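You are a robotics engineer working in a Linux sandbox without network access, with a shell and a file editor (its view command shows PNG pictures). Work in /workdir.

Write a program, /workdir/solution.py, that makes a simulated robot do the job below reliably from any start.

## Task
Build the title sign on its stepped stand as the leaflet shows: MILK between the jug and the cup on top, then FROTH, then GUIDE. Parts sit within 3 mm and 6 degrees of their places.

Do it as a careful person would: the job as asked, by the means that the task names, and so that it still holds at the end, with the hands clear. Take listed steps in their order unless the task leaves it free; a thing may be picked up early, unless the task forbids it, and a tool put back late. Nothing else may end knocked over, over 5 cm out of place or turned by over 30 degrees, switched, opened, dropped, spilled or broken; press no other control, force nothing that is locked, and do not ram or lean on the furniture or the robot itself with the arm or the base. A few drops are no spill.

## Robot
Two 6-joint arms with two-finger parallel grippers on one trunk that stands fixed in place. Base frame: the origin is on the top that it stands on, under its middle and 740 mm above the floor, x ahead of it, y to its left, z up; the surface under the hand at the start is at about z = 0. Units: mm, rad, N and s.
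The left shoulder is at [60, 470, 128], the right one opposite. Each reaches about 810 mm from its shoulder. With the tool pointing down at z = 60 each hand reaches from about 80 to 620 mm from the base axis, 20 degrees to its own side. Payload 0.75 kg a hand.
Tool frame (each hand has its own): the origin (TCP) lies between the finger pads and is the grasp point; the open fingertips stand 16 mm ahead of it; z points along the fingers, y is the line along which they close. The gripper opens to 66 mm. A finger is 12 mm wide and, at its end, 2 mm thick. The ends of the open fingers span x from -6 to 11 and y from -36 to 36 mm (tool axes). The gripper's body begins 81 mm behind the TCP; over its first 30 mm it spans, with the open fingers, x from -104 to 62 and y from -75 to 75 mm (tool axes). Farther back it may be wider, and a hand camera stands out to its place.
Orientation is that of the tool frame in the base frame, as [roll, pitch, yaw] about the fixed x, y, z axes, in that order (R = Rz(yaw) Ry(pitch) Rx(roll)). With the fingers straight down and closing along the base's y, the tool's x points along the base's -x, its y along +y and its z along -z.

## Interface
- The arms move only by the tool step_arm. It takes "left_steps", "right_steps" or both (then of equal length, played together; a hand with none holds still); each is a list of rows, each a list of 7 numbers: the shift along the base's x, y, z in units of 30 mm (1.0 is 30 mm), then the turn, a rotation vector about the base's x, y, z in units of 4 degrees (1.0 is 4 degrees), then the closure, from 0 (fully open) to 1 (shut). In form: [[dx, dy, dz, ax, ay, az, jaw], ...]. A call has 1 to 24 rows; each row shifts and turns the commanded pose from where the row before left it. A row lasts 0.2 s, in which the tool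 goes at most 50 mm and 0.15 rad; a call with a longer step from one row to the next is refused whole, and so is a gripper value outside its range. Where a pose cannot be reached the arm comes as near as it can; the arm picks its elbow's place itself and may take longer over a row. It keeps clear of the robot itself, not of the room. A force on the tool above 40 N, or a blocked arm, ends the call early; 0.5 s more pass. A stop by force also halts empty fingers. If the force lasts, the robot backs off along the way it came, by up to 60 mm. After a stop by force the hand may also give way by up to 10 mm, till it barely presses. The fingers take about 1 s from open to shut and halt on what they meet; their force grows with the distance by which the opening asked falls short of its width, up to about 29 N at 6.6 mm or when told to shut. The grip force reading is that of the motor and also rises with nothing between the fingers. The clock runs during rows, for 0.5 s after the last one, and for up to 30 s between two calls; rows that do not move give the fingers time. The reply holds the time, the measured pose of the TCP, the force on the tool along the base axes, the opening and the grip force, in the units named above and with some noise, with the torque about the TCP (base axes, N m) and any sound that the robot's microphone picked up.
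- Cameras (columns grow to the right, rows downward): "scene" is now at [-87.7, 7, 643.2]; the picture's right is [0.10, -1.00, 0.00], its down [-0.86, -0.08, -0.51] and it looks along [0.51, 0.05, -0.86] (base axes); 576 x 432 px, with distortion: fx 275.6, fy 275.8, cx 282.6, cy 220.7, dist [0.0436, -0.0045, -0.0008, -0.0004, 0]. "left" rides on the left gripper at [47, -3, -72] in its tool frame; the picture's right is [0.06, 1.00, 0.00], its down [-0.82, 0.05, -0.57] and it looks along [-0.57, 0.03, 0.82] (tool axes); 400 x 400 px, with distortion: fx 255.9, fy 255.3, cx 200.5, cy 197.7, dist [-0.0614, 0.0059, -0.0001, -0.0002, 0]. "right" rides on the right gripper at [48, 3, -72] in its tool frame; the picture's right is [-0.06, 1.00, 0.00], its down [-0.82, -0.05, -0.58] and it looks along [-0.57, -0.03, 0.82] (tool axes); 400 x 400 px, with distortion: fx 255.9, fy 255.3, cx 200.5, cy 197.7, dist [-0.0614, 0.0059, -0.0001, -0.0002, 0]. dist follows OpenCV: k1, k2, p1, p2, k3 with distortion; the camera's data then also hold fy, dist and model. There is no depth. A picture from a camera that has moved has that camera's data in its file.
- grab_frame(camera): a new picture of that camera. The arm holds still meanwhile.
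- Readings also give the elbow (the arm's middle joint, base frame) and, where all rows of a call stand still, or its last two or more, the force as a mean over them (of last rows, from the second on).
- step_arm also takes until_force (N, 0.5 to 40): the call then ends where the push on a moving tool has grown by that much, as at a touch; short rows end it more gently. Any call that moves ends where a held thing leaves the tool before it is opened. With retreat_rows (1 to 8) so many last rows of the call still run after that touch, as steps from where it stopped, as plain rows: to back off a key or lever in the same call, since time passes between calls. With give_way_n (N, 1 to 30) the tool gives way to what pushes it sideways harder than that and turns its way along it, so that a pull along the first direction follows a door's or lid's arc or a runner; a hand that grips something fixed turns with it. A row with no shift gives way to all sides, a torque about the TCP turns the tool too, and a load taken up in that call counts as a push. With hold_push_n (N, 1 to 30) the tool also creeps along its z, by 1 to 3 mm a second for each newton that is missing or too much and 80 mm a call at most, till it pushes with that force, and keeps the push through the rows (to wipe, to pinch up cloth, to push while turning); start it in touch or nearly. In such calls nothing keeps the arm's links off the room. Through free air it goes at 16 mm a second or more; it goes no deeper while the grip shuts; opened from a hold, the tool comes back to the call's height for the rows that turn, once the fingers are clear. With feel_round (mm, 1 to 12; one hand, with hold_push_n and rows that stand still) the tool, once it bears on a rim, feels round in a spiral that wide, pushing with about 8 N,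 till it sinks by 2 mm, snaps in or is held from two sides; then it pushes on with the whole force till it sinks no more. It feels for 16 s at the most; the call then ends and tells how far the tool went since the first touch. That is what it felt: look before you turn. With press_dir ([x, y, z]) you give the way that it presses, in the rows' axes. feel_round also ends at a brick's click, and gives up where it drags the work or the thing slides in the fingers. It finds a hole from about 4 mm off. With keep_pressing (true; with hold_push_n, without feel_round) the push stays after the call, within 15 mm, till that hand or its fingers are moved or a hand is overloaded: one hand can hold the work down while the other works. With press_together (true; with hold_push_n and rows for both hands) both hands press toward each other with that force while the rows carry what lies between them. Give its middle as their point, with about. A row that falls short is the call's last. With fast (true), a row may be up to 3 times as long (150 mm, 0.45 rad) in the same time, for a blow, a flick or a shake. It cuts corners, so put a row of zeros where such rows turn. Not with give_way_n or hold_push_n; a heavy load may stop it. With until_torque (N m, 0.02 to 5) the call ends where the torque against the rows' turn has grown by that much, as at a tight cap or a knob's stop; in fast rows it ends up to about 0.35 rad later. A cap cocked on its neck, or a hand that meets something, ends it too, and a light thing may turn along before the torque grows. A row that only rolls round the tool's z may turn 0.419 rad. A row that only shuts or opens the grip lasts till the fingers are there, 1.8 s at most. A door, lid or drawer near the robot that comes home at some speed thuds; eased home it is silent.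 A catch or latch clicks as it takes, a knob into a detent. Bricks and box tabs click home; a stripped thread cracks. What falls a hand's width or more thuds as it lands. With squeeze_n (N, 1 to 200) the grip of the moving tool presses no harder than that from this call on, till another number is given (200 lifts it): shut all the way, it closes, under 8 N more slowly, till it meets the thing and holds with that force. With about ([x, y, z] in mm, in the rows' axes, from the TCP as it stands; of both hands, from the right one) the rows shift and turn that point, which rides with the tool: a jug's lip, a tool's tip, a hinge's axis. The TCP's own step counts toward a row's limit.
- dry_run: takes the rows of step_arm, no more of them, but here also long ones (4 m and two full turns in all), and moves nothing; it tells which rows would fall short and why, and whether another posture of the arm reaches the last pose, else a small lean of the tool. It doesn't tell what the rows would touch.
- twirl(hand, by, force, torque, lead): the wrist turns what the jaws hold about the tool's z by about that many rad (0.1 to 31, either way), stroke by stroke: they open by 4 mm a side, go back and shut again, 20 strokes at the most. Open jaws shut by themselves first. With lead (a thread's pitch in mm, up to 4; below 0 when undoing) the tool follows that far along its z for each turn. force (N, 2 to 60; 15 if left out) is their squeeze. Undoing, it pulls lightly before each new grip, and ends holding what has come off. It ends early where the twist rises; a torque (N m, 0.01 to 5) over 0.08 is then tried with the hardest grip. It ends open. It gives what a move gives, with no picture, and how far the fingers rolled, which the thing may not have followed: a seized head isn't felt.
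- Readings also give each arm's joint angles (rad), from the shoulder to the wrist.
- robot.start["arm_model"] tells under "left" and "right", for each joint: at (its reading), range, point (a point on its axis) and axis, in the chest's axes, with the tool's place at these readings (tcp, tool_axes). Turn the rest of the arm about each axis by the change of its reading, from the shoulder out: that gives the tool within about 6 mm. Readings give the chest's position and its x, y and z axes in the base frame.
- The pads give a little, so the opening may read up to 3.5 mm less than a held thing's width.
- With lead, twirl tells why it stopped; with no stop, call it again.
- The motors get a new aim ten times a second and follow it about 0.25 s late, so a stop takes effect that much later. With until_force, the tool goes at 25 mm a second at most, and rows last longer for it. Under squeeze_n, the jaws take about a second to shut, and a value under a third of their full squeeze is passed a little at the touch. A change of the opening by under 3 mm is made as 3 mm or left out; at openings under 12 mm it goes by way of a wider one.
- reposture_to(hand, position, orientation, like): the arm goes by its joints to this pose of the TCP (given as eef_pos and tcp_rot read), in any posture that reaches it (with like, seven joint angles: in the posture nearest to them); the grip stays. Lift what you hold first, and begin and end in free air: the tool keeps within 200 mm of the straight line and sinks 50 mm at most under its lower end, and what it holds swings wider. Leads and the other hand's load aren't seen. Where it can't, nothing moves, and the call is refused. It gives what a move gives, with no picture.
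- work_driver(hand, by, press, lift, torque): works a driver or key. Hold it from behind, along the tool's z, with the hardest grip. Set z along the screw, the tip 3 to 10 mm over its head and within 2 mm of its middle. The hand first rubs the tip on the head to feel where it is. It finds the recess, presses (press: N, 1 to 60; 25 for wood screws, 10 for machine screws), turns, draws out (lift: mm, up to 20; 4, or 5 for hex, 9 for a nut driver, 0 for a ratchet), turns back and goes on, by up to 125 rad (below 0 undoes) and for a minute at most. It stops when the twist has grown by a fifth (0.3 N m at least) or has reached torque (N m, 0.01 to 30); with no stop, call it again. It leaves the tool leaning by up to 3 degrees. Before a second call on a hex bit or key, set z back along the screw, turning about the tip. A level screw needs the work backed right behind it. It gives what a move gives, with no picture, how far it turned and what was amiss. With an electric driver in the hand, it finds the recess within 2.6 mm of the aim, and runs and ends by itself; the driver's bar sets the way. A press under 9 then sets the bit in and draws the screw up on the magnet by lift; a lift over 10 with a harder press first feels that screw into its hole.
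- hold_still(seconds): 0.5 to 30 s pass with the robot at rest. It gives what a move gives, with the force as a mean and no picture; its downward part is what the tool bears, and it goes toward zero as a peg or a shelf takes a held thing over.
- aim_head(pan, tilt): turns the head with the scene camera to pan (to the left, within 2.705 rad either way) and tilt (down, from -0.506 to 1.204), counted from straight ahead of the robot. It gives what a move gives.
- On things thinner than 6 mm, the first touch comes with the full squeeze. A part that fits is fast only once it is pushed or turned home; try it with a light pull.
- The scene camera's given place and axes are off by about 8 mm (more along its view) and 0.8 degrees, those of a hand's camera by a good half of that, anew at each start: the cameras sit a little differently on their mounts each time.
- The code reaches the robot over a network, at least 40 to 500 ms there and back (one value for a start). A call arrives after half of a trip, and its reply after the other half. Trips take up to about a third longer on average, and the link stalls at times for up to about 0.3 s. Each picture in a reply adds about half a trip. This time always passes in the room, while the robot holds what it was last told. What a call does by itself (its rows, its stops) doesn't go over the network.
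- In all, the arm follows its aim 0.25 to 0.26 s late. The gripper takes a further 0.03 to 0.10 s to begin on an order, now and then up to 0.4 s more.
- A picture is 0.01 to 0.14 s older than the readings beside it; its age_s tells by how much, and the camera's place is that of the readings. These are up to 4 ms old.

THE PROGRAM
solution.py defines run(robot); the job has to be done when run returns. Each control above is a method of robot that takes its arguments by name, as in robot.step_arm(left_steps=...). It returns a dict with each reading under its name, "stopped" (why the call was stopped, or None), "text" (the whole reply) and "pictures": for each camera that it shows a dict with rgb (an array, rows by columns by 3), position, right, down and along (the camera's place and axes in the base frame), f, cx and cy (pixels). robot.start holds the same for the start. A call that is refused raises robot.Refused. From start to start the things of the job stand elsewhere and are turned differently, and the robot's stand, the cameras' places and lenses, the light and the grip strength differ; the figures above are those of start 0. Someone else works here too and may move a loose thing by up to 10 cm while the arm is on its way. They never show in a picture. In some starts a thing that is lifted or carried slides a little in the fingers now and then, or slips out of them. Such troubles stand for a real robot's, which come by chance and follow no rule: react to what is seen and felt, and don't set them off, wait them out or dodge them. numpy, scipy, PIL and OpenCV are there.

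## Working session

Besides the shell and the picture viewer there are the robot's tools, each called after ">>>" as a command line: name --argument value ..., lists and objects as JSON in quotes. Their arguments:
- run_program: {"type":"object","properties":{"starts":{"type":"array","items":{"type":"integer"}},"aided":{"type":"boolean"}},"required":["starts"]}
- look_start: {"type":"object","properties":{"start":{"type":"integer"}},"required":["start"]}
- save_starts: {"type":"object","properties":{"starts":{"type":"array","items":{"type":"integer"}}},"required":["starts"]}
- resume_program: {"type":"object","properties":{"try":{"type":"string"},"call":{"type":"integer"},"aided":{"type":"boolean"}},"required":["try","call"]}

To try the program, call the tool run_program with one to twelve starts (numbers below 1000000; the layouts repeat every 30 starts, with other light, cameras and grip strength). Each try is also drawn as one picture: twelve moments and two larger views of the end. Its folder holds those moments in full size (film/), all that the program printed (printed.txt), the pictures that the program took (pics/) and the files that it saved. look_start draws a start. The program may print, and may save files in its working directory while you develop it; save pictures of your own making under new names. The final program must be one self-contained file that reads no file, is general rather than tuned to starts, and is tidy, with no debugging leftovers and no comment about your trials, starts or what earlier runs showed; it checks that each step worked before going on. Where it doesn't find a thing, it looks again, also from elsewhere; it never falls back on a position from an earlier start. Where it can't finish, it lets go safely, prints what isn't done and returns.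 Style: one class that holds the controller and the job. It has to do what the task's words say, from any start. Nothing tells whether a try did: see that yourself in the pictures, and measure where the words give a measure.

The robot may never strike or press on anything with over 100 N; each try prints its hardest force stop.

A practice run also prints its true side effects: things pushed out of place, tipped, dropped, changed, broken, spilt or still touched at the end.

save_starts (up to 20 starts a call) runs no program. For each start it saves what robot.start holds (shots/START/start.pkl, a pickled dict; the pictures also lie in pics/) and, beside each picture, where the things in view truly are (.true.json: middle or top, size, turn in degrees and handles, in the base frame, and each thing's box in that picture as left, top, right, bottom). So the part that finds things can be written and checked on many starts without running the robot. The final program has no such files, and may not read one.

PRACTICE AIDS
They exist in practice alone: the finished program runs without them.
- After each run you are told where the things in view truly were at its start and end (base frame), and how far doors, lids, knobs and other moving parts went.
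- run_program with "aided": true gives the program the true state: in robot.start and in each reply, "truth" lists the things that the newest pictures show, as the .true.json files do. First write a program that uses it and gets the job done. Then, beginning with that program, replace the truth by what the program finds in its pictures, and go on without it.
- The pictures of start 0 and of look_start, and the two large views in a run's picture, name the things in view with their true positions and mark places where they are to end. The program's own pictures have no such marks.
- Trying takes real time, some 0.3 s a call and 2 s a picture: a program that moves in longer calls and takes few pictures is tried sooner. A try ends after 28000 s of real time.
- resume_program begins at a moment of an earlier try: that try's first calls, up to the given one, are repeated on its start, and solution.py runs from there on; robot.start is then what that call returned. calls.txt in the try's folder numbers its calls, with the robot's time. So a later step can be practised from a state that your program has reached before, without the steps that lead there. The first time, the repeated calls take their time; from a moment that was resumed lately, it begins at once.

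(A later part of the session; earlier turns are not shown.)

```bash
cd /workdir; cat src/e_arm.py src/f_plan.py
```

```text
# ---------------------------------------------------------------- arm geometry

SIDES = {'left': 1, 'right': -1}
UPPER_ARM, FOREARM, HAND = np.array([60.0, 0, 300]), 300.0, 200.0
TOOL_AXES = np.array([[0, 0, 1], [0, 1, 0], [-1, 0, 0.0]])
JOINT_LOW = np.array([-1.2, -1.4, 0.1, -2.2, 0.2, -2.98])
JOINT_HIGH = np.array([2.4, 1.18, 3.0, 2.2, 2.14, 2.98])
FULL_OPENING, FINGERTIP = 66.0, np.array([3.0, 0, 16])
DOWN = turn(y=180)
MOST_SAG = 0.05


def shoulder(side):
    return np.array([60.0, 470.0 * side, 128.1])


def chain(side, joints):
    """The tool's pose, and each joint's axis and a point on it."""
    place, axes, ways, points = shoulder(side), np.eye(3), [], []
    links = (((0, 0, -side), 0, (0, 0, 0)), ((0, 1, 0), 0, UPPER_ARM),
             ((0, 1, 0), -np.pi / 2, (0, 0, 0)), ((-side, 0, 0), 0, (FOREARM, 0, 0)),
             ((0, 1, 0), 0, (0, 0, 0)), ((-side, 0, 0), 0, (HAND, 0, 0)))
    for angle, (way, offset, link) in zip(joints, links):
        ways.append(axes @ way)
        points.append(place)
        axes = axes @ rot(np.multiply(way, angle + offset))
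        place = place + axes @ link
    return frame(place, axes @ TOOL_AXES), np.array(ways), np.array(points)


def joints_for(side, pose):
    """Elbow-up joint angles for a tool pose; None if it is too far off."""
    wrist = pose[:3, 3] - HAND * pose[:3, 2] - shoulder(side)
    upper, reach = norm(UPPER_ARM), norm(wrist)
    if not 60 < reach < upper + FOREARM - 0.5:
        return None
    swing = np.arctan2(wrist[1], wrist[0])
    slope = np.arctan2(np.hypot(*wrist[:2]), wrist[2])
    upper_slope = slope - np.arccos((upper ** 2 + reach ** 2 - FOREARM ** 2) / (2 * upper * reach))
    fore_slope = slope + np.arccos((FOREARM ** 2 + reach ** 2 - upper ** 2) / (2 * FOREARM * reach))
    lift = upper_slope - np.arctan2(UPPER_ARM[0], UPPER_ARM[2])
    own = (rot((0, 0, swing)) @ rot((0, fore_slope - np.pi / 2, 0))).T @ pose[:3, :3] @ TOOL_AXES.T
    return np.array([-side * swing, lift, fore_slope - lift, -side * np.arctan2(own[1, 0], -own[2, 0]),
                     np.arccos(np.clip(own[0, 0], -1, 1)), -side * np.arctan2(own[0, 1], own[0, 2])])


# An arm's errors: joint offsets, then nudges of the tool and of the arm's base.
ARM_DOUBT = np.r_[np.array([1.5, 1, 1, 3, 2, 2]) * DEG, [1.5] * 3, [0.4 * DEG] * 3,
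                  [3.5] * 3, [0.4 * DEG] * 3]


def mountings(side, errors):
    """The true base and tool, each relative to the one that the readings assume."""
    root = frame(shoulder(side))
    return nudge(root, errors[12:]) @ inv(root), nudge(np.eye(4), errors[6:12])


def error_rates(side, joints, at):
    """How a pose at the place `at`, carried by the tool, changes with the arm's errors."""
    tool, ways, points = chain(side, joints)
    columns = [np.c_[np.cross(ways, at - points), ways]]
    for axes, origin in ((tool[:3, :3].T, tool[:3, 3]), (np.eye(3), shoulder(side))):
        columns += [np.c_[axes, np.zeros((3, 3))], np.c_[np.cross(axes, at - origin), axes]]
    return np.vstack(columns).T


def dead_band(side, joints):
    """How far each joint's command leads the joint while friction holds it back."""
    wrist = chain(side, joints)[2][4] - shoulder(side)
    return np.array([1.5, 2.4 + 0.021 * np.hypot(*wrist[:2]), 5, 3.5, 3.5, 2]) * 1e-3


def box_points(low, high, spacing):
    axes = [np.linspace(a, b, max(2, int(np.ceil((b - a) / spacing)) + 1)) for a, b in zip(low, high)]
    points = lattice(*axes)
    return points[((points == low) | (points == high)).any(1)]


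def finger_points():
    rows = []
    for back in (0, 5, 10, 16, 23, 31, 38, 46, 55, 64):
        low, high = -2 - 0.365 * back, np.interp(back, (0, 31, 46, 64), (8.3, 14.3, 20, 28))
        outer = np.interp(back, (0, 31, 46, 64), (2.5, 15.4, 21, 26))
        rows.append(lattice(np.linspace(low, high, 2 + int(back / 15)), (0.093 * back, outer), (16 - back,)))
    return np.vstack(rows + [box_points((-28, 8, -81), (28, 30, -58), 16)])


FINGER_POINTS = finger_points()
HAND_POINTS = np.vstack([box_points(*box) for box in (
    ((-21, -79, -114), (21, 79, -77), 15), ((-29, -45, -114), (29, 45, -77), 20),
    ((35, -21, -104), (66, 21, -65), 14), ((-108, -27, -144), (-30, 27, -86), 18),
    ((-43, -43, -235), (43, 43, -111), 28))])


def hand_points(opening):
    finger = FINGER_POINTS + (0, opening / 2, 0)
    return np.vstack([finger, finger * (1, -1, 1), HAND_POINTS])


def robot_parts():
    """The camera's pole and the arms' bases."""
    parts = [obstacle(np.eye(4), ((-48, -48, 0), (48, 48, 25)), ((-50, -25, 0), (25, 25, 130)),
                      ((-95, -25, 130), (0, 25, 330)), ((-170, -40, 330), (-40, 40, 700)))]
    for side in SIDES.values():
        parts.append(obstacle(shift(*shoulder(side)[:2]), *[
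            ((-x, -y, 0), (x, y, 170)) for x, y in ((78, 25), (68, 48), (48, 68), (25, 78))]))
    return parts


def back_wall(leaflet):
    """The wall behind the leaflet's riser, and the other leaflets that stand along it."""
    return obstacle(shift(x=leaflet.pose[0, 3]), ((190, -1500, 0), (900, 1500, 1500)),
                    ((-35, 590, 0), (190, 1500, 400)), ((-35, -1500, 0), (190, -590, 400)))


def arm_outlines(side, joints):
    """Sets of points whose hulls cover an arm's base, its links and its hand."""
    tool, _, pivots = chain(side, joints)
    cube = lattice(*[(-50, 50)] * 3)
    return [lattice((-190, 110), (-110, 110), (0, 30)) + pivots[0] * (1, 1, 0),
            apply(tool, lattice((-110, 70), (-80, 80), (-200, 20)))] + [
        np.vstack([a + cube, b + cube]) for a, b in zip([pivots[0] * (1, 1, 0), *pivots[1:4]], pivots[1:5])]


def clearance(points, things):
    """The least distance from the points to the things' boxes; negative inside one."""
    least = 100.0
    for thing in things:
        local = apply(inv(thing.pose), points)
        local = local[((local > thing.shape.low - least) & (local < thing.shape.high + least)).all(1)]
        if len(local):
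            low, high = thing.shape.boxes[:, 0, None], thing.shape.boxes[:, 1, None]
            beyond = np.maximum(low - local, local - high)
            distance = norm(np.maximum(beyond, 0), axis=2) + np.minimum(beyond.max(2), 0)
            least = min(least, distance.min())
            if least < -2:
                break
    return least


# ---------------------------------------------------------------- grips

OPEN_TO_TAKE, OPEN_TO_LEAVE = 16, 8
UNUSUAL, REGRIP_COST = 12, 12


def is_rail(thing):
    return thing.kind.startswith('rail')


def face_grip(x, z, facing, lean):
    """The tool in a part's frame: fingertips at (x, z), camera and lean toward `facing` x."""
    return shift(x, 0, z) @ turn(z=90 + 90 * facing) @ turn(y=180 - lean) @ frame(-FINGERTIP)


def make_grip(pose, cost, width, facing=0, roll=0, play=OPEN_TO_TAKE, rough=False):
    """With a roll the hand comes in aslant, and the part tips to meet the pads as they shut."""
    entry = shift(z=24) @ turn(x=roll) @ shift(z=-24) @ pose
    return Record(pose=pose, entry=entry, width=width, facing=facing, play=min(play, FULL_OPENING - width),
                  rough=rough, cost=cost + roll ** 2 / 14 + (OPEN_TO_TAKE - play) * 1.5)


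def face_grips(kind):
    """Grips on a piece's two faces, with the pads well on the material."""
    glyph = SHAPES[kind].prisms[0]
    pad = lattice(steps(4, 2) + FINGERTIP[0], [0], FINGERTIP[2] - np.array([0.5, 2, 4, 6, 9]))
    grips = []
    for facing, lean in product((1, -1), (-45, -20, -10, 0, 10, 20, 30, 38, 50, 62)):
        options = []
        for x, depth in product(steps(12, 2), (7, 10, 13, 16, 19, 22)):
            pose = face_grip(x, glyph.high[1] - depth, facing, lean)
            bare = [1 - inside(glyph, apply(pose, pad)[:, [0, 2]] + (0, slide)).mean() for slide in (0, 5, 10)]
            cost = np.dot(bare, (8, 2, 1)) + abs(x - 4 * facing) / 10 + abs(depth - 19) / 6
            options.append((cost + (lean / 25) ** 2 - min(lean, 0) / 5 + UNUSUAL * (lean > 45), x, depth, pose))
        chosen = []
        for cost, x, depth, pose in sorted(options, key=lambda item: item[0]):
            if len(chosen) < 4 and all(np.hypot(x - a, depth - b) > 7 for a, b in chosen):
                grips += [make_grip(pose, cost, THICK, facing, roll)
                          for roll in ((0,) if chosen else (0, 7, -7, 14, -14))]
                chosen.append((x, depth))
        cost, _, _, pose = min((option for option in options if option[2] == 7), key=lambda item: item[0])
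        grips += [make_grip(pose, cost, THICK, facing, roll, OPEN_TO_LEAVE) for roll in (0, 7, -7)]
    return grips


def edge_grips(kind):
    """Grips across a piece's width or height, from all round, where two edges stand opposite."""
    points, grips = SHAPES[kind].points, []
    for axes in (np.eye(4), turn(y=90)):
        across, _, along = apply(inv(axes), points).T
        chosen = []
        for spot in np.r_[FOOT / 2, np.arange(along.max() - 4, along.min() + 3, -1)]:
            near, wide = (across[np.abs(along - spot) < reach] for reach in (2, 5))
            if np.ptp(wide) > np.ptp(near) + 0.6 or any(abs(spot - other) < 14 for other in chosen):
                continue
            chosen.append(spot)
            width = np.ptp(near)
            for lean, way in product(range(-180, 180, 15), (90, -90)):
                place = near.min() + width / 2, -2.5 * np.sin(lean * DEG) ** 3, spot - 2.5 * np.cos(lean * DEG)
                pose = axes @ frame(place) @ turn(x=-lean) @ turn(z=way) @ DOWN @ frame(-FINGERTIP)
                x, y, back = (apply(inv(pose), points) - FINGERTIP).T * [[1], [1], [-1]]
                if np.abs(y[(back > -2) & (np.abs(x) < 7 + 0.37 * back)]).max() < width / 2 + 1:
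                    cost = UNUSUAL + 2 * (len(chosen) > 1) + abs(width - 34) / 4
                    grips += [make_grip(pose, cost, width, play=play) for play in (OPEN_TO_TAKE, OPEN_TO_LEAVE)]
    return grips


def rough_grips(part):
    """Grips that only enclose a piece as it now rests; it turns to suit the pads as they shut."""
    centre, grips = shift(z=part.shape.high[2] / 2), []
    for yaw, roll, lean in product(range(0, 360, 10), steps(30, 7.5), steps(50, 10)):
        axes = frame(axes=part.pose[:3, :3].T) @ turn(z=yaw) @ turn(x=roll) @ turn(y=lean) @ DOWN
        askew = (np.arccos(np.abs(axes[:3, 1]).clip(0, 1)) / DEG / (22, 36, 22)).min()
        for depth in (4, -5) if askew < 1 else ():
            pose = centre @ axes @ shift(z=depth) @ frame(-FINGERTIP)
            x, y, z = (apply(inv(pose), part.shape.points) - FINGERTIP).T
            between = y[(z < 2) & (np.abs(x) < 7 - 0.37 * z)]
            if z.min() < -8 and len(between) and np.ptp(between) < FULL_OPENING - OPEN_TO_LEAVE:
                grips.append(make_grip(pose @ shift(y=(between.min() + between.max()) / 2),
                                       2 * UNUSUAL + 10 * askew ** 2 - depth / 3, np.ptp(between),
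                                       play=OPEN_TO_LEAVE, rough=True))
    return grips


@lru_cache(maxsize=None)
def grips_for(kind):
    if kind in GLYPHS:
        return face_grips(kind) + edge_grips(kind)
    return [make_grip(face_grip(facing * offset, 5, facing, lean), (offset / 30) ** 2 + (lean / 22) ** 2, 28, facing)
            for facing, offset, lean in product((1, -1), (-60, -20, 0, 20, 40, 60, 90), (0, 10, 20, 30, 40))]


def stands_up(grip):
    """Whether the grip is on the foot's ends and suits both a lying and a standing piece."""
    return grip.cost < UNUSUAL + 1 and not grip.facing and abs(grip.pose[2, 2] + 0.7) < 0.1


def rests_of(part):
    return (np.eye(4),) if is_rail(part) else RESTS


def approach(grip, pose):
    """The side from which the hand comes to a part at this pose, and to which it leaves."""
    _, closing, fingers = (pose @ grip.pose)[:3, :3].T
    return unit(UP - closing * closing[2]) if grip.facing else -fingers


# A seat is a row and a slot in it; the slot None stands for the row's rail.
SEATS = [(row, None) for row in (2, 1, 0)] + [
    (row, slot) for row, kinds in enumerate(ROWS)
    for slot in sorted(range(len(kinds)), key=lambda i: abs(slot_x(i, len(kinds))))]


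def kind_for(seat):
    row, slot = seat
    return 'rail%d' % len(ROWS[row]) if slot is None else ROWS[row][slot]


def tipped(facing, angle):
    """A piece tipped about the front corner of its tab on the `facing` side."""
    corner = shift(9 * facing, -4, -TAB)
    return corner @ turn(x=angle, y=facing * angle) @ inv(corner)


def circle(radius):
    return [(radius * np.cos(angle), radius * np.sin(angle)) for angle in np.arange(9) * np.pi / 4]
```

```bash
cd /workdir; cat src/g_core.py
```

```text
# A step that could not be done as planned; the job looks again and goes on.
Setback = RuntimeError
SEEN = 0.5
CREEP = (0.3, 0.3, 0.12), (0.04, 0.04, 0.1)


class SignBuilder:
    """Holds the map of the table, drives both arms and does the job."""

    def __init__(self, robot):
        self.robot = robot
        self.covariance = np.zeros((0, 0))
        self.things = []
        self.obstacles = robot_parts()
        self.clutter = np.zeros((len(GRID_X), len(GRID_Y)))
        self.placed, self.hints, self.bad_spots, self.failures = {}, [], [], Counter()
        self.mishap = False
        self.arms = [self.make_arm(name) for name in SIDES]
        self.head = Record(errors=np.zeros(6), state=self.new_state(spread(np.eye(4), (6, 6, 10), 0.7)))

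    def make_arm(self, name):
        start = self.robot.start
        arm = Record(name=name, side=SIDES[name], errors=np.zeros(len(ARM_DOUBT)),
                     state=self.new_state(np.diag(ARM_DOUBT ** 2)), local=np.eye(4), sag=np.zeros(6),
                     lead=np.zeros(6), held=None, hold=None, grip=None, parked=False, pressed=False,
                     unsure=False)
        self.read(arm, start)
        arm.command, arm.aim, arm.opening = arm.joints, arm.joints, arm.width
        view = make_view(start['pictures'][name])
        arm.mount = camera_mount(view, inv(chain(arm.side, arm.joints)[0]) @ view.pose, arm.width)
        return arm

    # ------------------------------------------------------------ the map

    def new_state(self, covariance):
        """Adds unknowns to the joint estimate; returns their indices."""
        count = len(self.covariance)
        self.covariance = np.pad(self.covariance, (0, len(covariance)))
        self.covariance[count:, count:] = covariance
        return np.arange(count, len(self.covariance))

    def put_on_map(self, thing, pose, place, angle, parent=None):
        """Notes where a thing is, give or take `place` mm and `angle` degrees."""
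        self.carry(thing, pose)
        thing.pose, thing.parent = pose, parent
        if thing.state is None:
            thing.state = self.new_state(np.eye(6))
        self.covariance[thing.state] = self.covariance[:, thing.state] = 0
        self.loosen(thing, place, angle)
        if not among(thing, self.things):
            self.things.append(thing)
        return thing

    def take_off_map(self, thing):
        gone = self.family(thing)
        self.things = [other for other in self.things if not among(other, gone)]
        self.placed = {seat: part for seat, part in self.placed.items() if not among(part, gone)}

    def loosen(self, thing, place, angle):
        """Allows for a slide and a turn; single numbers mean on a level."""
        level_axes = np.isscalar(place)
        self.covariance[np.ix_(thing.state, thing.state)] += spread(
            np.eye(4) if level_axes else thing.pose, (place, place, 0.05) if level_axes else place,
            (0.02, 0.02, angle) if level_axes else angle)

    def family(self, thing):
        return [other for other in self.things if among(thing, ancestry(other))]

    def carry(self, thing, pose):
        """Moves a thing on the map, with all that rides on it."""
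        motion = pose @ inv(thing.pose)
        for member in self.family(thing):
            member.pose = motion @ member.pose

    def all_of(self, *kinds):
        return [thing for thing in self.things if thing.kind in kinds]

    @property
    def stand(self):
        return self.all_of('stand')[0]

    def missing(self, kinds):
        """Those of the job's things of these kinds that are not on the map."""
        return [kind for kind in kinds for _ in range(INVENTORY[kind] - len(self.all_of(kind)))]

    def refine(self, view, things, lead=None, guesses=(), needed=0.4):
        """Fits things to a picture; if they match, updates the map and the calibration.

        Guesses for the pose of `lead` (a thing or the view) are tried as well.
        """
        movers = [view]
        for thing in things:
            movers += [link for link in ancestry(thing) if not among(link, movers)]
        links = np.zeros((6 * len(movers), len(self.covariance)))
        links[:6, view.state] = view.rates
        for number, thing in enumerate(movers[1:], 1):
            links[6 * number:6 * number + 6, thing.state] = np.eye(6)
        prior = links @ self.covariance @ links.T
        prior[:6, :6] += view.jitter
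        blockers = self.things + view.riders
        saved = [(item, item.pose) for item in [view] + blockers]

        def trial(subjects, reaches, start):
            nudges, posterior = fit(view, subjects, blockers, movers, prior, reaches, start)
            scores, counts = agreement(view, subjects, blockers)
            for item, pose in saved:
                item.pose = pose
            surprise = nudges @ np.linalg.solve(prior, nudges)
            return Record(nudges=nudges, posterior=posterior, scores=scores, surprise=surprise,
                          score=scores @ counts / (counts.sum() + 5),
                          evidence=(scores - 0.3) @ counts - surprise / 4)

        trials = [trial(things, reaches, None) for reaches in ((3, 2, 2), (8, 5, 3, 2))]
        for guess in guesses:
            start = np.concatenate([gap(guess, lead.pose) * (mover is lead) for mover in movers])
            trials.append(trial(things, (6, 4, 3, 2), start))
        best = max(trials, key=lambda result: result.evidence)
        matching = [thing for thing, score in zip(things, best.scores) if score > 0.3]
        if 0 < len(matching) < len(things):
            best = trial(matching, (3, 2), best.nudges)
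        if best.score < needed or best.surprise > 80 + 5 * len(movers):
            return False
        gain = self.covariance @ links.T @ inv(prior)
        self.covariance -= gain @ (prior - best.posterior) @ gain.T
        self.covariance = (self.covariance + self.covariance.T) / 2
        change = gain @ best.nudges
        for thing in sorted(self.things, key=lambda t: -len(list(ancestry(t)))):
            self.carry(thing, nudge(thing.pose, change[thing.state]))
        for body in self.arms + [self.head]:
            body.errors = body.errors + change[body.state]
        seen_from = nudge(view.pose, best.nudges[:6])
        for rider in view.riders:
            rider.pose = seen_from @ inv(view.pose) @ rider.pose
        view.pose = seen_from
        if view.arm is not None:
            view.arm.local = np.eye(4)
            view.arm.local = view.pose @ inv(self.tool(view.arm) @ view.arm.mount)
        return True

    # ------------------------------------------------------------ looking

    def snap(self, arm):
        """A picture from a hand's camera, posed by the calibrated readings."""
        view = make_view(self.robot.grab_frame(camera=arm.name)['pictures'][arm.name])
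        self.covariance[arm.state, arm.state] += (0.01 * ARM_DOUBT) ** 2
        arm.local = np.eye(4)
        view.pose = self.tool(arm) @ arm.mount
        view.arm, view.state, view.riders = arm, arm.state, []
        view.rates = error_rates(arm.side, arm.joints + arm.errors[:6], view.pose[:3, 3])
        view.jitter = spread(view.pose, 0.6, 0.2)
        mask_fingers(view, arm.mount, arm.width + bool(arm.held))
        if arm.held:
            arm.held.pose, arm.held.parent = self.tool(arm) @ arm.hold, view
            view.riders.append(arm.held)
        return view

    def head_view(self, pan, tilt):
        self.robot.aim_head(pan=pan, tilt=tilt)
        view = make_view(self.robot.grab_frame(camera='scene')['pictures']['scene'])
        view.pose = view.pose @ nudge(np.eye(4), self.head.errors)
        view.arm, view.state, view.riders = None, self.head.state, []
        view.rates, view.jitter = np.kron(np.eye(2), view.pose[:3, :3]), spread(view.pose, 1.5, 0.15)
        for arm in self.arms:
            for outline in arm_outlines(arm.side, arm.joints):
                mask_hull(view, outline)
        self.absorb(view)
        return view

    def look(self, arm):
        """Takes a picture with a hand's camera and brings the map up to date."""
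        view = self.snap(arm)
        self.absorb(view)
        if arm.held and not arm.unsure and self.track_held(view) < 0.25:
            arm.unsure = True
            raise Setback('the part in the hand cannot be made out')
        return view

    def absorb(self, view):
        things = self.showing(view)
        if things:
            for thing in things:
                self.loosen(thing, *CREEP)
            doubt = view.rates @ self.covariance[np.ix_(view.state, view.state)] @ view.rates.T
            span = 3 * view.focal[0] * np.sqrt(np.trace(doubt[3:, 3:]) + np.trace(doubt[:3, :3]) / 250 ** 2)
            self.refine(view, things, view, camera_guesses(view, things, min(span, 40)) if span > 9 else ())

    def showing(self, view, least=12):
        """The things of which the view should show enough to judge them."""
        if not self.things:
            return []
        edges = visible_edges(view, self.things, self.things + view.riders)
        counts = np.bincount(edges.owner, minlength=len(self.things))
        return [thing for thing, count in zip(self.things, counts)
                if count >= least and (view.arm is None or thing.kind != 'leaflet')]

    def score(self, view, *things):
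        scores, counts = agreement(view, things, self.things + view.riders)
        return scores @ counts / (counts.sum() + 5)

    def confirm(self, view, thing):
        """Whether the view shows the thing where the map has it, or so near that it can be put right."""
        root = list(ancestry(thing))[-1]
        family = [root] + [member for member in self.family(root) if member is not root]
        judged, needed = (family, SEEN - 0.12) if root.kind == 'stand' and thing.kind not in GLYPHS else ([thing], SEEN)
        if self.score(view, *judged) > SEEN + 0.1:
            return True
        others = [other for other in self.things + view.riders if not among(other, family)]
        swing = min(15, 900 / root.shape.radius)
        poses = [nudge(root.pose, np.r_[0, 0, 0, UP * yaw * DEG]) for yaw in steps(swing, swing / 5)]
        self.loosen(root, 4, swing / 3)
        self.refine(view, self.showing(view) or [thing], root,
                    pose_guesses(view, family, others, poses, level_slides(12, 1)))
        return self.score(view, *judged) > needed

    def track_held(self, view):
        """Fits the held part, which may have slid down or swung between the pads; returns the score."""
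        arm = view.arm
        part, tool = arm.held, view.pose @ inv(arm.mount)
        expected, pad, closing = tool @ arm.hold, tool @ frame(FINGERTIP - (0, 0, 4)), tool[:3, 1]
        lever = np.eye(6)
        lever[:3, 3:] = np.cross((expected - pad)[:3, 3], np.eye(3))
        doubt = lever @ spread(tool, (0.7, 0.5, 0.7), (1, 1.5, 1)) @ lever.T
        down, swing = -unit(UP - closing * closing[2]), 10 if arm.pressed else 3
        angles = np.outer((2, 4, 7, 10, 14, 18) if is_rail(part) else (4, 8, 12, 16, 20), (1, -1)).flat
        best = Record(evidence=-np.inf)
        for drop, angle in [*product((0, 2, 4, 6, 8, 10, 13, -3), [0]), *product((0, 4), angles)]:
            part.pose = frame(drop * down) @ pad @ turn(y=angle) @ inv(pad) @ expected
            fit(view, [part], self.things + [part], [part], doubt, (3, 2, 2))
            (score,), (count,) = agreement(view, [part], self.things + [part])
            moved = gap(part.pose @ inv(expected) @ pad, pad)
            sunk, aside = moved[:3] @ down, moved[:3] @ np.cross(down, closing)
            oddness = norm([sunk / (5 if sunk > 0 else 1.5), aside / 1.5, moved[3:] @ closing / DEG / swing])
            evidence = (score - 0.15) * count - 3 * (oddness + bool(drop or angle))
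            if evidence > best.evidence:
                best = Record(evidence=evidence, score=score * count / (count + 5), pose=part.pose)
        part.pose, arm.hold, arm.pressed = best.pose, inv(tool) @ best.pose, False
        return best.score

    def vantage(self, target, distance=190, azimuth=None, slope=50, arms=None, either_side=False, lowest=85):
        """An arm and a tool pose from which its camera sees the target, as nearly as asked as can be."""
        options, arms = [], arms or [arm for arm in self.arms if not arm.held]
        for arm, yaw, dip, range_ in product(arms, range(-180, 180, 15), (42, 50, 60, 70, 82),
                                             (distance, distance + 60)):
            eye = target - range_ * (turn(z=yaw) @ turn(y=dip))[:3, 0]
            pose = frame(eye) @ turn(z=yaw) @ turn(y=105 + dip) @ frame(-arm.mount[:3, 3])
            joints = self.joints(arm, pose)
            if joints is None or joints[2] < 0.6:
                continue
            period = 180 if either_side else 360
            off = 0 if azimuth is None else abs((yaw - azimuth + period / 2) % period - period / 2)
            cost = (off / 25) ** 2 + ((dip - slope) / 18) ** 2 + (range_ - distance) / 50
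            options.append((cost + 0.4 * np.abs(joints - arm.joints).sum(), arm, pose, eye, joints))
        probes = target + lattice((-8, 8), (-8, 8), (-8, 10))
        options.sort(key=lambda option: option[0])
        for most_hidden in (0, 4, 8):
            for _, arm, pose, eye, joints in options:
                covers = [t for t in self.things if clearance(target[None], [t]) > 8]
                if hidden(eye, probes, covers).sum() <= most_hidden and self.room(arm, joints).min() > 25 \
                        and self.swept(arm, joints)[:, 2].min() > lowest:
                    return arm, pose
        raise Setback('no place to look from')

    def look_at(self, target, *wishes, **more_wishes):
        arm, pose = self.vantage(target, *wishes, **more_wishes)
        arm.opening = FULL_OPENING
        self.travel(arm, pose, 25)
        return self.look(arm)

    # ------------------------------------------------------------ moving

    def read(self, arm, reply):
        axes = Rotation.from_euler('xyz', reply[arm.name + '_tcp_rot']).as_matrix()
        joints = joints_for(arm.side, frame(reply[arm.name + '_eef_pos'], axes))
        coarse = np.delete(reply[arm.name + '_joint angles'], 2)
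        arm.joints = joints if joints is not None and np.abs(joints - coarse).max() < 0.05 else coarse
        arm.width = reply[arm.name + '_grip_width']

    def tool(self, arm, joints=None):
        """Where the tool truly is at these readings (by default the present ones)."""
        base, hand = mountings(arm.side, arm.errors)
        joints = arm.joints if joints is None else joints
        return arm.local @ base @ chain(arm.side, joints + arm.errors[:6])[0] @ hand

    def joints(self, arm, pose):
        """The readings at which the tool truly has this pose; None if out of reach."""
        base, hand = mountings(arm.side, arm.errors)
        joints = joints_for(arm.side, inv(arm.local @ base) @ pose @ inv(hand))
        if joints is None:
            return None
        joints = joints - arm.errors[:6]
        return joints if ((joints > JOINT_LOW) & (joints < JOINT_HIGH)).all() else None

    def rows(self, arm, commands):
        poses = [chain(arm.side, joints)[0] for joints in [arm.command] + commands]
        closure = float(np.clip(1 - arm.opening / FULL_OPENING, 0, 1))
        return [(gap(b, a) / np.repeat((30, 4 * DEG), 3)).tolist() + [closure]
                for a, b in zip(poses, poses[1:])]

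    def send(self, arm, commands):
        """Plays joint commands, one a row, and watches for stops and for a lost part."""
        arm.parked = False
        for first in range(0, len(commands), 24):
            batch = commands[first:first + 24]
            reply = self.robot.step_arm(**{arm.name + '_steps': self.rows(arm, batch)})
            arm.command = batch[-1]
            for each in self.arms:
                self.read(each, reply)
            if reply['stopped']:
                arm.command = arm.aim = arm.joints
            if arm.held and arm.width < THICK - 5:
                self.lose(arm.held, apply(self.tool(arm) @ arm.hold, arm.held.shape.middle))
                arm.held = None
                raise Setback('the part slipped out of the fingers')
            if reply['stopped']:
                raise Setback('the arm was stopped: ' + reply['stopped'])

    def follow(self, arm, path, pace=45.0, free=True):
        """Goes through joint waypoints at `pace` mm a row, allowing for sag and friction.

        In free air the sag is learned anew from where the arm comes to rest.
        """
        commands, before, last = [arm.command], arm.joints, arm.joints if free else arm.aim
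        for joints in path:
            band, way = dead_band(arm.side, joints), joints - last
            arm.lead = np.where(np.abs(way) > 1.5e-3, np.sign(way), arm.lead)
            start, end = commands[-1], joints + arm.sag + band * arm.lead
            samples = [chain(arm.side, q)[0]
                       for q in np.linspace(start, end, 2 + int(np.abs(end - start).sum() * 3))]
            strides = np.max([apart(a, b) for a, b in zip(samples, samples[1:])], 0) * (len(samples) - 1)
            count = int(max(strides[0] / pace, strides[1] / (pace / 6))) + 1
            commands += list(np.linspace(start, end, count + 1)[1:])
            last = joints
        arm.aim, arm.pressed = last, arm.pressed or not free
        self.send(arm, commands[1:] + [commands[-1]] * (pace > 20))
        if free:
            lag = arm.command - arm.joints
            if np.abs(lag).max() > 3 * MOST_SAG:
                raise Setback('the arm fell short')
            moved = (np.abs(way) > 2e-3) & (np.abs(arm.joints - before) > 2e-3)
            sag = np.where(moved, lag - band * arm.lead, np.clip(arm.sag, lag - band, lag + band))
            arm.sag = sag.clip(-MOST_SAG, MOST_SAG)
            arm.lead = ((lag - arm.sag) / band).clip(-1, 1)

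    def glide(self, arm, poses, pace=12.0, free=True):
        """Takes the tool through poses along straight lines."""
        path, last = [], self.tool(arm, None if free else arm.aim)
        for pose in poses:
            step = gap(pose, last)
            count = int(norm(step[:3]) / 25) + 1
            path += [self.joints(arm, nudge(last, step * (k + 1) / count)) for k in range(count)]
            last = pose
        if any(joints is None for joints in path):
            raise Setback('out of reach')
        self.follow(arm, path, pace, free)

    def settle(self, arm, pose, tolerance, point=FINGERTIP, tries=4):
        """Brings a point of the tool to rest within `tolerance`, and twice that in height."""
        before = np.inf
        for attempt in range(tries + 1):
            miss = apply(self.tool(arm), point) - apply(pose, point)
            if norm(miss) > max(6, 0.75 * before):
                raise Setback('something is in the way of the hand')
            if attempt == tries or norm(miss * (1, 1, 0.5)) < tolerance and apart(self.tool(arm), pose)[1] < 1:
                return miss
            self.glide(arm, [pose])
            before = norm(miss)

    def set_jaws(self, arm, opening):
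        arm.opening = opening
        self.send(arm, [arm.command])

    def swept(self, arm, joints):
        """Points on the hand, the forearm and what the hand holds."""
        tool, (_, _, pivots) = self.tool(arm, joints), chain(arm.side, joints)
        points = [apply(tool, hand_points(max(arm.width, arm.opening))),
                  np.linspace(pivots[2], pivots[4], 8) - (0, 0, 40)]
        if arm.held:
            points.append(apply(tool @ arm.hold, box_points(arm.held.shape.low, arm.held.shape.high, 12)))
        return np.vstack(points)

    def space(self, points, but=()):
        """How far the points keep from the things on the map, and from the table and its clutter."""
        things = [thing for thing in self.things + self.obstacles if not among(thing, but)]
        return np.array([clearance(points, things), (points[:, 2] - 0.7 * cell_values(self.clutter, points)).min()])

    def room(self, arm, joints):
        return self.space(self.swept(arm, joints))

    def raised(self, arm, joints, height, pull=0):
        """The posture with the tool higher up and drawn in, leaning toward the shoulder if it must."""
        pose = self.tool(arm, joints)
        inward = unit((shoulder(arm.side) - pose[:3, 3]) * (1, 1, 0))
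        for lean in range(0, 44, 2):
            step = np.r_[inward * (pull + 6 * max(0, lean - 24)) + (0, 0, height),
                         np.cross((0, 0, 1), inward) * lean * DEG]
            found = self.joints(arm, nudge(pose, step))
            if found is not None and found[2] > min(0.6, joints[2]):
                return found
        return None

    def route(self, arm, goal):
        """Joint waypoints to the goal that keep clear of everything on the map."""
        start, best = arm.joints, Record(lack=np.inf, danger=np.inf)
        rooms = np.array([self.room(arm, joints) for joints in (start, goal)])
        ends = np.array([self.tool(arm, joints)[:3, 3] for joints in (start, goal)])
        hanging = ends[0, 2] - self.swept(arm, start)[:, 2].min()
        floor = 80 + hanging if norm(ends[0] - ends[1]) > 100 else 0
        for pull, rise in product((0, 80, -60, 160), (0, 25, 50, 90, 140, 200)):
            top = max(*ends[:, 2], floor) + rise
            path = [self.raised(arm, joints, top - end[2], pull) for joints, end in zip((start, goal), ends)]
            if any(joints is None for joints in path):
                continue
            path, lack, danger = [start] + path + [goal], 0.0, 0.0
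            samples = [np.linspace(a, b, 2 + int(np.abs(b - a) @ (22, 20, 20, 10, 10, 6)))[1:]
                       for a, b in zip(path, path[1:])]
            for joints in np.vstack(samples):
                away, room = norm(self.tool(arm, joints)[:3, 3] - ends, axis=1), self.room(arm, joints)
                wanted = (rooms - 3 + 0.25 * away[:, None]).min(0).clip(None, 25)
                wanted[1] = min(wanted[1], *rooms[away < 250, 1] - 3, 25)
                lack, danger = max(lack, *wanted - room), max(danger, *np.minimum(wanted - 4, 8) - room)
                if (danger, lack) > (best.danger, best.lack):
                    break
            if (danger, lack) < (best.danger, best.lack):
                best = Record(lack=lack, danger=danger, path=path[1:])
            if lack == 0:
                break
        if best.danger > 5:
            raise Setback('no clear way')
        return best.path

    def travel(self, arm, pose, pace=45.0, make_way=True):
        """Takes the tool to a pose in free air, the other arm first making way."""
        if make_way:
            self.park(*[other for other in self.arms if other is not arm])
        arm.local = np.eye(4)
        goal = self.joints(arm, pose)
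        if goal is None:
            raise Setback('out of reach')
        path = self.route(arm, goal)
        path = [b for a, b in zip([arm.joints] + path, path) if np.abs(b - a).max() > 0.01] or [goal]
        self.follow(arm, path, pace)

    def park(self, *arms):
        for arm in arms:
            if not arm.parked:
                self.travel(arm, shift(230, 470 * arm.side, 300) @ DOWN, make_way=False)
                arm.parked = True
```

```bash
cd /workdir; cat src/h_survey.py src/i_plan.py
```

```text
    # ------------------------------------------------------------ surveying

    def locate(self, view, kind):
        """Looks for a stand, rack or rail in a head view; returns the best match and its score."""
        paint, *size = FOOTPRINTS[kind]
        mask = paint_masks(view)[paint] & ~silhouettes(view, self.things)
        doubt, best = spread(np.eye(4), (8, 8, 0.3), (0.05, 0.05, 3)), (0.0, None)
        for pose in footprint_matches(view, mask, *size, 12):
            if not within_reach(pose[:3, 3]):
                continue
            results = []
            for rival in ('rail5', 'rail6') if paint == 'tan' else (kind,):
                thing = make_thing(rival, pose)
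                guesses = pose_guesses(view, [thing], self.things, [pose @ turn(z=a) for a in steps(9, 1.5)],
                                       level_slides(40, 2.5), 3)
                results.append(best_fit(view, thing, self.things, guesses, doubt)[1:] + (rival,))
            score, pose, winner = max(results, key=lambda result: result[0])
            if winner == kind and score > best[0]:
                best = score, pose
            if best[0] > 0.6:
                break
        return best

    def locate_leaflet(self, view):
        leaflet = make_thing('leaflet', level(*self.stand.pose[:2, 3] + (140, 0), 0, -90))
        guesses = pose_guesses(view, [leaflet], self.things, [leaflet.pose @ turn(z=a) for a in steps(16, 2)],
                               level_slides(130, 5))
        return best_fit(view, leaflet, self.things, guesses, spread(np.eye(4), (10, 10, 1), (0.05, 0.05, 3)))[1:]

    def update_fixtures(self, view):
        """Adds the large things that a head view shows, and follows those that were moved."""
        for thing in self.showing(view, 60):
            if thing.kind in FOOTPRINTS and thing.parent is None and self.score(view, thing) < 0.33:
                everything = self.things
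                self.things = [t for t in everything if not among(thing, ancestry(t))]
                score, pose = self.locate(view, thing.kind)
                self.things = everything
                if score > SEEN:
                    pose = min((pose, pose @ turn(z=180)), key=lambda p: apart(p, thing.pose)[1])
                    self.put_on_map(thing, pose, 10, 3)
                    self.absorb(view)
                elif is_rail(thing):
                    self.take_off_map(thing)
        for kind in self.missing(('stand', 'leaflet', 'rail6', 'rail5', 'rack')):
            if kind != 'stand' and self.missing(['stand']):
                break
            score, pose = self.locate_leaflet(view) if kind == 'leaflet' else self.locate(view, kind)
            if score > SEEN:
                self.put_on_map(make_thing(kind, pose), pose, (25, 25, 0.1), (0.03, 0.03, 3))
                self.absorb(view)

    def head_survey(self, aims=HEAD_AIMS):
        """Looks over the table with the head, the arms out of the way."""
        self.park(*self.arms)
        views = []
        for aim in aims:
            views.append(self.head_view(*aim))
            self.update_fixtures(views[-1])
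        for kind in self.missing(('stand', 'leaflet')):
            raise Setback('the %s is not in sight' % kind)
        self.update_clutter(views)
        return views

    def update_clutter(self, views):
        heights = []
        for view in views:
            known = silhouettes(view, self.things, 5) | (view.mask > 0)
            heights.append(clutter_heights(view, known))
        self.clutter = np.max(heights, 0)
        self.clutter[norm(lattice(GRID_X, GRID_Y), axis=1).reshape(self.clutter.shape) < 70] = 0
        # Glass and thin things don't show, so the hands stay high out beyond the shoulders.
        self.clutter[np.ix_(GRID_X > 150, np.abs(GRID_Y) > 500)] += 260
        self.clutter = self.clutter.clip(0, 300)
        self.obstacles = robot_parts() + [back_wall(self.all_of('leaflet')[0])]

    def calibrate(self, arm):
        """Looks at the stand from two sides, which tells how the arm's readings are off."""
        for aside in (-25, -80, -55):
            view = self.look_at(apply(self.stand.pose, (-50 * arm.side, -10, 60)), 250,
                                heading(self.stand.pose) + 90 + aside * arm.side, 55, [arm])
            if aside != -25 and self.score(view, self.stand) > SEEN:
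                return
        raise Setback('the %s hand cannot make out the stand' % arm.name)

    def read_rack(self, view, rack):
        """Tells which of the missing pieces stand in a rack's free places."""
        kinds = self.missing(GLYPHS)
        seats = [rack.pose @ shift(x, y, RACK_HEIGHT) for x, y in RACK_SEATS]
        seats = [seat for seat in seats if all(apart(seat, t.pose)[0] > 15 for t in self.things)]
        evidence, fits, slides, found = np.zeros((len(seats), len(kinds))), {}, [], []
        for (i, seat), kind in product(enumerate(seats), set(kinds)):
            piece, turns = make_thing(kind, seat), (0,) if kind in SYMMETRIC else (0, 180)
            guesses = pose_guesses(view, [piece], self.things, [seat @ turn(z=yaw) for yaw in turns],
                                   level_slides(10, 1))
            fits[i, kind] = best_fit(view, piece, self.things, guesses, spread(seat, *IN_RACK))
            evidence[i, [k == kind for k in kinds]] = max(fits[i, kind][0], 0)
        for i, k in zip(*linear_sum_assignment(evidence, maximize=True)):
            _, score, pose = fits[i, kinds[k]]
            if score > SEEN and evidence[i, k] > 0.85 * evidence[i].max():
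                seat = seats[i] @ turn(z=180 * (apart(pose, seats[i])[1] > 90))
                found.append(self.put_on_map(make_thing(kinds[k], seat), seat, *IN_RACK, rack))
                slides.append((pose - seat)[:3, 3])
        if found:
            self.loosen(rack, 2, 1)
            self.refine(view, self.showing(view), rack, [frame(np.median(slides, 0)) @ rack.pose])
        for piece in found:
            if self.score(view, piece) < SEEN - 0.05:
                self.take_off_map(piece)

    def identify(self, view, sighting):
        """The missing pieces and their poses that a patch of colour could be, the likeliest first."""
        found = []
        for kind in set(self.missing(PAINTED[sighting.paint])):
            piece = make_thing(kind, np.eye(4))
            for guess in resting_guesses(view, piece, self.things, sighting.pixel, 0):
                found.append(best_fit(view, piece, self.things, [guess], LOOSE) + (kind,))
        return sorted(found, key=lambda result: -result[0])

    def inspect(self, lead):
        """Has a close look at a sighting, from two sides; maps the piece if it is one."""
        views, found, place, azimuth = [], [], lead.place, None
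        for _ in range(2):
            views.append(self.look_at(place, 160, azimuth, either_side=True))
            near = [s for s in sightings(views[-1], self.things)
                    if s.paint == lead.paint and norm(s.place - place) < 90]
            if not near:
                break
            sighting = max(near, key=lambda s: s.merit - norm(s.place - place) / 60)
            found += self.identify(views[-1], sighting)[:5]
            if not found or found[0][1] < 0.35:
                break
            place, azimuth = apply(found[0][2], (0, 0, 20)), heading(found[0][2]) + 90
            sight = unit(place - views[-1].pose[:3, 3])
            if found[0][1] > 0.72 and abs(sight @ found[0][2][:3, 1]) > 0.45:
                break
        best = Record(evidence=0)
        for _, _, pose, kind in found:
            results = [best_fit(view, make_thing(kind, pose), self.things, [pose], LOOSE) for view in views]
            evidence = sum(max(result[0], -10) for result in results)
            if evidence > best.evidence and max(result[1] for result in results) > SEEN + 0.05:
                best = Record(evidence=evidence, kind=kind, pose=max(results, key=lambda r: r[1])[2])
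        if best.evidence:
            self.put_on_map(make_thing(best.kind, best.pose), best.pose, 3, 4)
            self.absorb(views[-1])
        return views

    def find_pieces(self):
        """Maps the missing pieces: in the racks, where the head sees them, or behind things."""
        for aside in (0, 20):
            for rack in self.all_of('rack'):
                if len(self.missing(PAINTED['white'])) > aside / 20:
                    self.read_rack(self.look_at(middle(rack) + (0, 0, 25), 200,
                                                heading(rack.pose) + 90 + aside), rack)
        views, leads, tried, self.hints = self.head_survey(), self.hints, [], []
        unseen = np.array([p for p in lattice(GRID_X[::6], GRID_Y[::6], [25])
                           if within_reach(p) and abs(p[1]) < 560
                           and clearance(p[None], self.things + self.obstacles) > 5])
        unseen = unseen[cell_values(self.clutter, unseen) < 60]
        for _ in range(16):
            if not self.missing(GLYPHS):
                break
            for view in views:
                leads += sightings(view, self.things)
                in_view = in_sight(view, *project(view, unseen), 15)
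                unseen = unseen[~in_view | hidden(view.pose[:3, 3], unseen, self.things)]
            leads = [lead for lead in leads if self.missing(PAINTED[lead.paint])
                     and clearance(lead.place[None], self.obstacles) > -20
                     and all(norm(lead.place - old.place) > 35 or lead.paint != old.paint for old in tried)
                     and all(norm((lead.place - middle(t))[:2]) > 25 for t in self.all_of(*PAINTED[lead.paint]))]
            leads.sort(key=lambda lead: norm(lead.place - middle(self.stand)) / 500 - lead.merit)
            views = []
            try:
                if leads and (leads[0].merit - norm(leads[0].place - middle(self.stand)) / 500 > 0.7
                              or not len(unseen)):
                    tried.append(leads[0])
                    views = self.inspect(leads[0])
                elif len(unseen):
                    crowd = (norm(unseen[:, None] - unseen, axis=2) < 90).sum(1).clip(0, 12)
                    spot = unseen[(norm(unseen - middle(self.stand), axis=1) - 15 * crowd).argmin()]
                    unseen = unseen[norm(unseen - spot, axis=1) > 30]
                    views = [self.look_at(spot, 280, slope=65, lowest=180)]
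                else:
                    break
            except Setback as setback:
                print('While searching:', setback)
        if tried:
            self.head_survey()

    # ------------------------------------------------------------ planning

    def seat_poses(self, seat):
        """The poses that a part may have in a seat; a rail may lie either way round."""
        row, slot = seat
        if slot is None:
            return [self.stand.pose @ shift(0, *STEP_SEATS[row]) @ turn(z=yaw) for yaw in (0, 180)]
        rail = self.placed[row, None]
        reversed_ = rail.pose[:3, 0] @ self.stand.pose[:3, 0] < 0
        return [rail.pose @ turn(z=180 * reversed_) @ shift(slot_x(slot, len(ROWS[row])), 0, RAIL_HEIGHT)]

    def reach_cost(self, arm, *tools):
        """How awkward these tool poses are for the arm; infinite if one is out of reach."""
        cost = 0.0
        for tool in tools:
            joints = self.joints(arm, tool)
            behind_pole = tool[0, 3] < 110 and tool[1, 3] * arm.side < 0
            if joints is None or joints[2] < 0.45 or behind_pole:
                return np.inf
            cramped = 200 - norm((tool[:3, 3] - shoulder(arm.side))[:2])
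            cost = max(cost, 12 * max(0, 1 - joints[2]) ** 2 + 8 * max(0, abs(joints[5]) - 2.6)
                       + max(0, cramped) / 6 + 20 * max(0, 0.45 - joints[4]))
        return cost

    def crowding_cost(self, tool, width, play, way, but):
        """How near the hand comes to other things, its fingers shut and open, and on its way in."""
        shut, wide = (apply(tool, hand_points(width + extra)) for extra in (0, play))
        if way[2] < 0.98:
            wide = np.vstack([wide, wide + 20 * way, wide + 45 * way])
        room, clutter = self.space(wide, but)
        room = min(room, wide[:, 2].min())
        if room < -1:
            return np.inf
        return max(0, 5 - room) ** 2 / 2 + max(0, 1 - self.space(shut, but)[0]) + max(0, -clutter) / 2

    def resting_cost(self, arm, grip, part, pose):
        """The cost of a grip on a part that rests at this pose."""
        tool, way = pose @ (grip.entry if pose is part.pose else grip.pose), approach(grip, pose)
        if tool[2, 2] > -0.3 or way[2] < 0.45:
            return np.inf
        cost = self.reach_cost(arm, tool, shift(z=45) @ tool, frame(45 * way) @ tool)
        if cost < np.inf:
            cost += self.crowding_cost(tool, grip.width, grip.play, way, [part]) + 6 * (1 - way[2])
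        if cost < 30 and norm((tool[:3, 3] - shoulder(arm.side))[:2]) < 200:
            rows = self.rows(arm, [self.joints(arm, tool)])
            cost += 40 * ('fall short' in self.robot.dry_run(**{arm.name + '_steps': rows})['text'])
        return cost

    def seating_cost(self, arm, grip, part, pose):
        if not grip.facing:
            return np.inf
        tool, rail = pose @ grip.pose, is_rail(part)
        hover = shift(z=40) @ pose @ tipped(grip.facing, 0 if rail else 5) @ grip.pose
        cost = self.reach_cost(arm, tool, shift(z=40) @ tool, hover)
        if cost < np.inf:
            cost += self.crowding_cost(tool, grip.width, OPEN_TO_LEAVE, UP, [part] + [self.stand] * rail)
        return cost

    def free_spots(self, part, rests):
        """Poses in which the part could rest on bare table, with the cost of being hemmed in."""
        others = [thing for thing in self.things + self.obstacles if thing is not part]
        outline, spots = box_points(part.shape.low, part.shape.high, 14), []
        for x, y, yaw, rest in product(range(110, 420, 35), steps(315, 35), range(0, 360, 30), rests):
            pose = level(x, y, 0, yaw) @ rest
            points = apply(pose, outline)
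            if not cell_values(self.clutter, points).any():
                room = clearance(points, others)
                if room > 12:
                    tried = sum(norm(spot - (x, y)) < 60 for spot in self.bad_spots)
                    spots.append((max(0, 50 - room) / 10 + np.hypot(x - 220, y) / 200 + 10 * tried, pose))
        return sorted(spots, key=lambda spot: spot[0])

    def present_grip(self):
        """The grip of the hand that holds something, as it is by now."""
        return Record(**{**vars(self.holder.grip), 'pose': inv(self.holder.hold)})

    def ways(self, cost_of, choices, seat):
        """The feasible ones of the (arm, grip, part, pose) choices, the cheapest first."""
        found = []
        for arm, grip, part, pose in choices:
            cost = grip.cost + cost_of(arm, grip, part, pose)
            cost += 2 * self.failures[seat, arm.name, grip.facing] + 5 * self.failures[seat, arm.name, id(grip.entry)]
            if cost < np.inf:
                found.append(Record(cost=cost, arm=arm, grip=grip, part=part, pose=pose))
        return sorted(found, key=lambda way: way.cost)

    def plan(self, seat):
        """The next move toward filling a seat, if there is one: straight there, or to a spot for a better grip."""
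        every, holder, best = grips_for(kind_for(seat)), self.holder, Record(cost=np.inf)
        parts = [holder.held] if holder else self.spare(seat)
        for grips in ([grip for grip in every if grip.cost < UNUSUAL], every):
            if best.cost < 2.5 * REGRIP_COST:
                break
            if holder:
                starts = [Record(cost=0, arm=holder, grip=self.present_grip(), part=holder.held)]
                grips = grips + [starts[0].grip]
            else:
                starts = self.ways(self.resting_cost, [(arm, grip, part, part.pose) for arm, grip, part
                                                       in product(self.arms, grips, parts)], seat)
            ends = self.ways(self.seating_cost, product(self.arms, grips, parts[:1], self.seat_poses(seat)), seat)
            for start, end in product(starts, ends):
                cost = start.cost + end.cost - end.grip.cost
                if start.arm is end.arm and start.grip is end.grip and cost < best.cost:
                    best = Record(cost=cost, start=start, goal=end.pose, final=True)
            best = self.best_spot(starts, ends, rests_of(parts[0])[:1], best)
        if best.cost > 5 * REGRIP_COST and not is_rail(parts[0]):
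            uprighting = [Record(cost=2.5 * REGRIP_COST, arm=arm, grip=grip, part=parts[0])
                          for arm, grip in product(self.arms, every) if stands_up(grip)]
            best = self.best_spot(starts, uprighting, RESTS[1:], best)
        return best if best.cost < np.inf else None

    def best_spot(self, starts, ends, rests, best):
        """The cheapest move to the table from which one of the ends can follow, if it beats `best`."""
        def varied(ways):
            firsts = {}
            for way in ways:
                if any((rest @ way.grip.pose)[2, 2] < -0.45 for rest in rests):
                    firsts.setdefault((way.arm.name, *way.grip.pose[:3, :3].round(1).flat), way)
            return list(firsts.values())[:8]

        def cheapest(ways, pose, limit):
            found = np.inf, None
            for way in ways:
                if way.cost < min(found[0], limit):
                    cost = way.cost + self.resting_cost(way.arm, way.grip, way.part, pose)
                    found = min(found, (cost, way), key=lambda item: item[0])
            return found

        starts, ends = varied(starts), varied(ends)
        if not starts or not ends or best.cost < REGRIP_COST + starts[0].cost + ends[0].cost:
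            return best
        for cost, pose in self.free_spots(starts[0].part, rests)[:1000]:
            allowance = best.cost - REGRIP_COST - cost - 1
            if allowance < starts[0].cost + ends[0].cost:
                break
            first, start = cheapest(starts, pose, allowance - ends[0].cost)
            second = cheapest(ends, pose, allowance - first)[0] if first < np.inf else np.inf
            if first + second < allowance:
                best = Record(cost=REGRIP_COST + cost + first + second, start=start, goal=pose, final=False)
        return best
```

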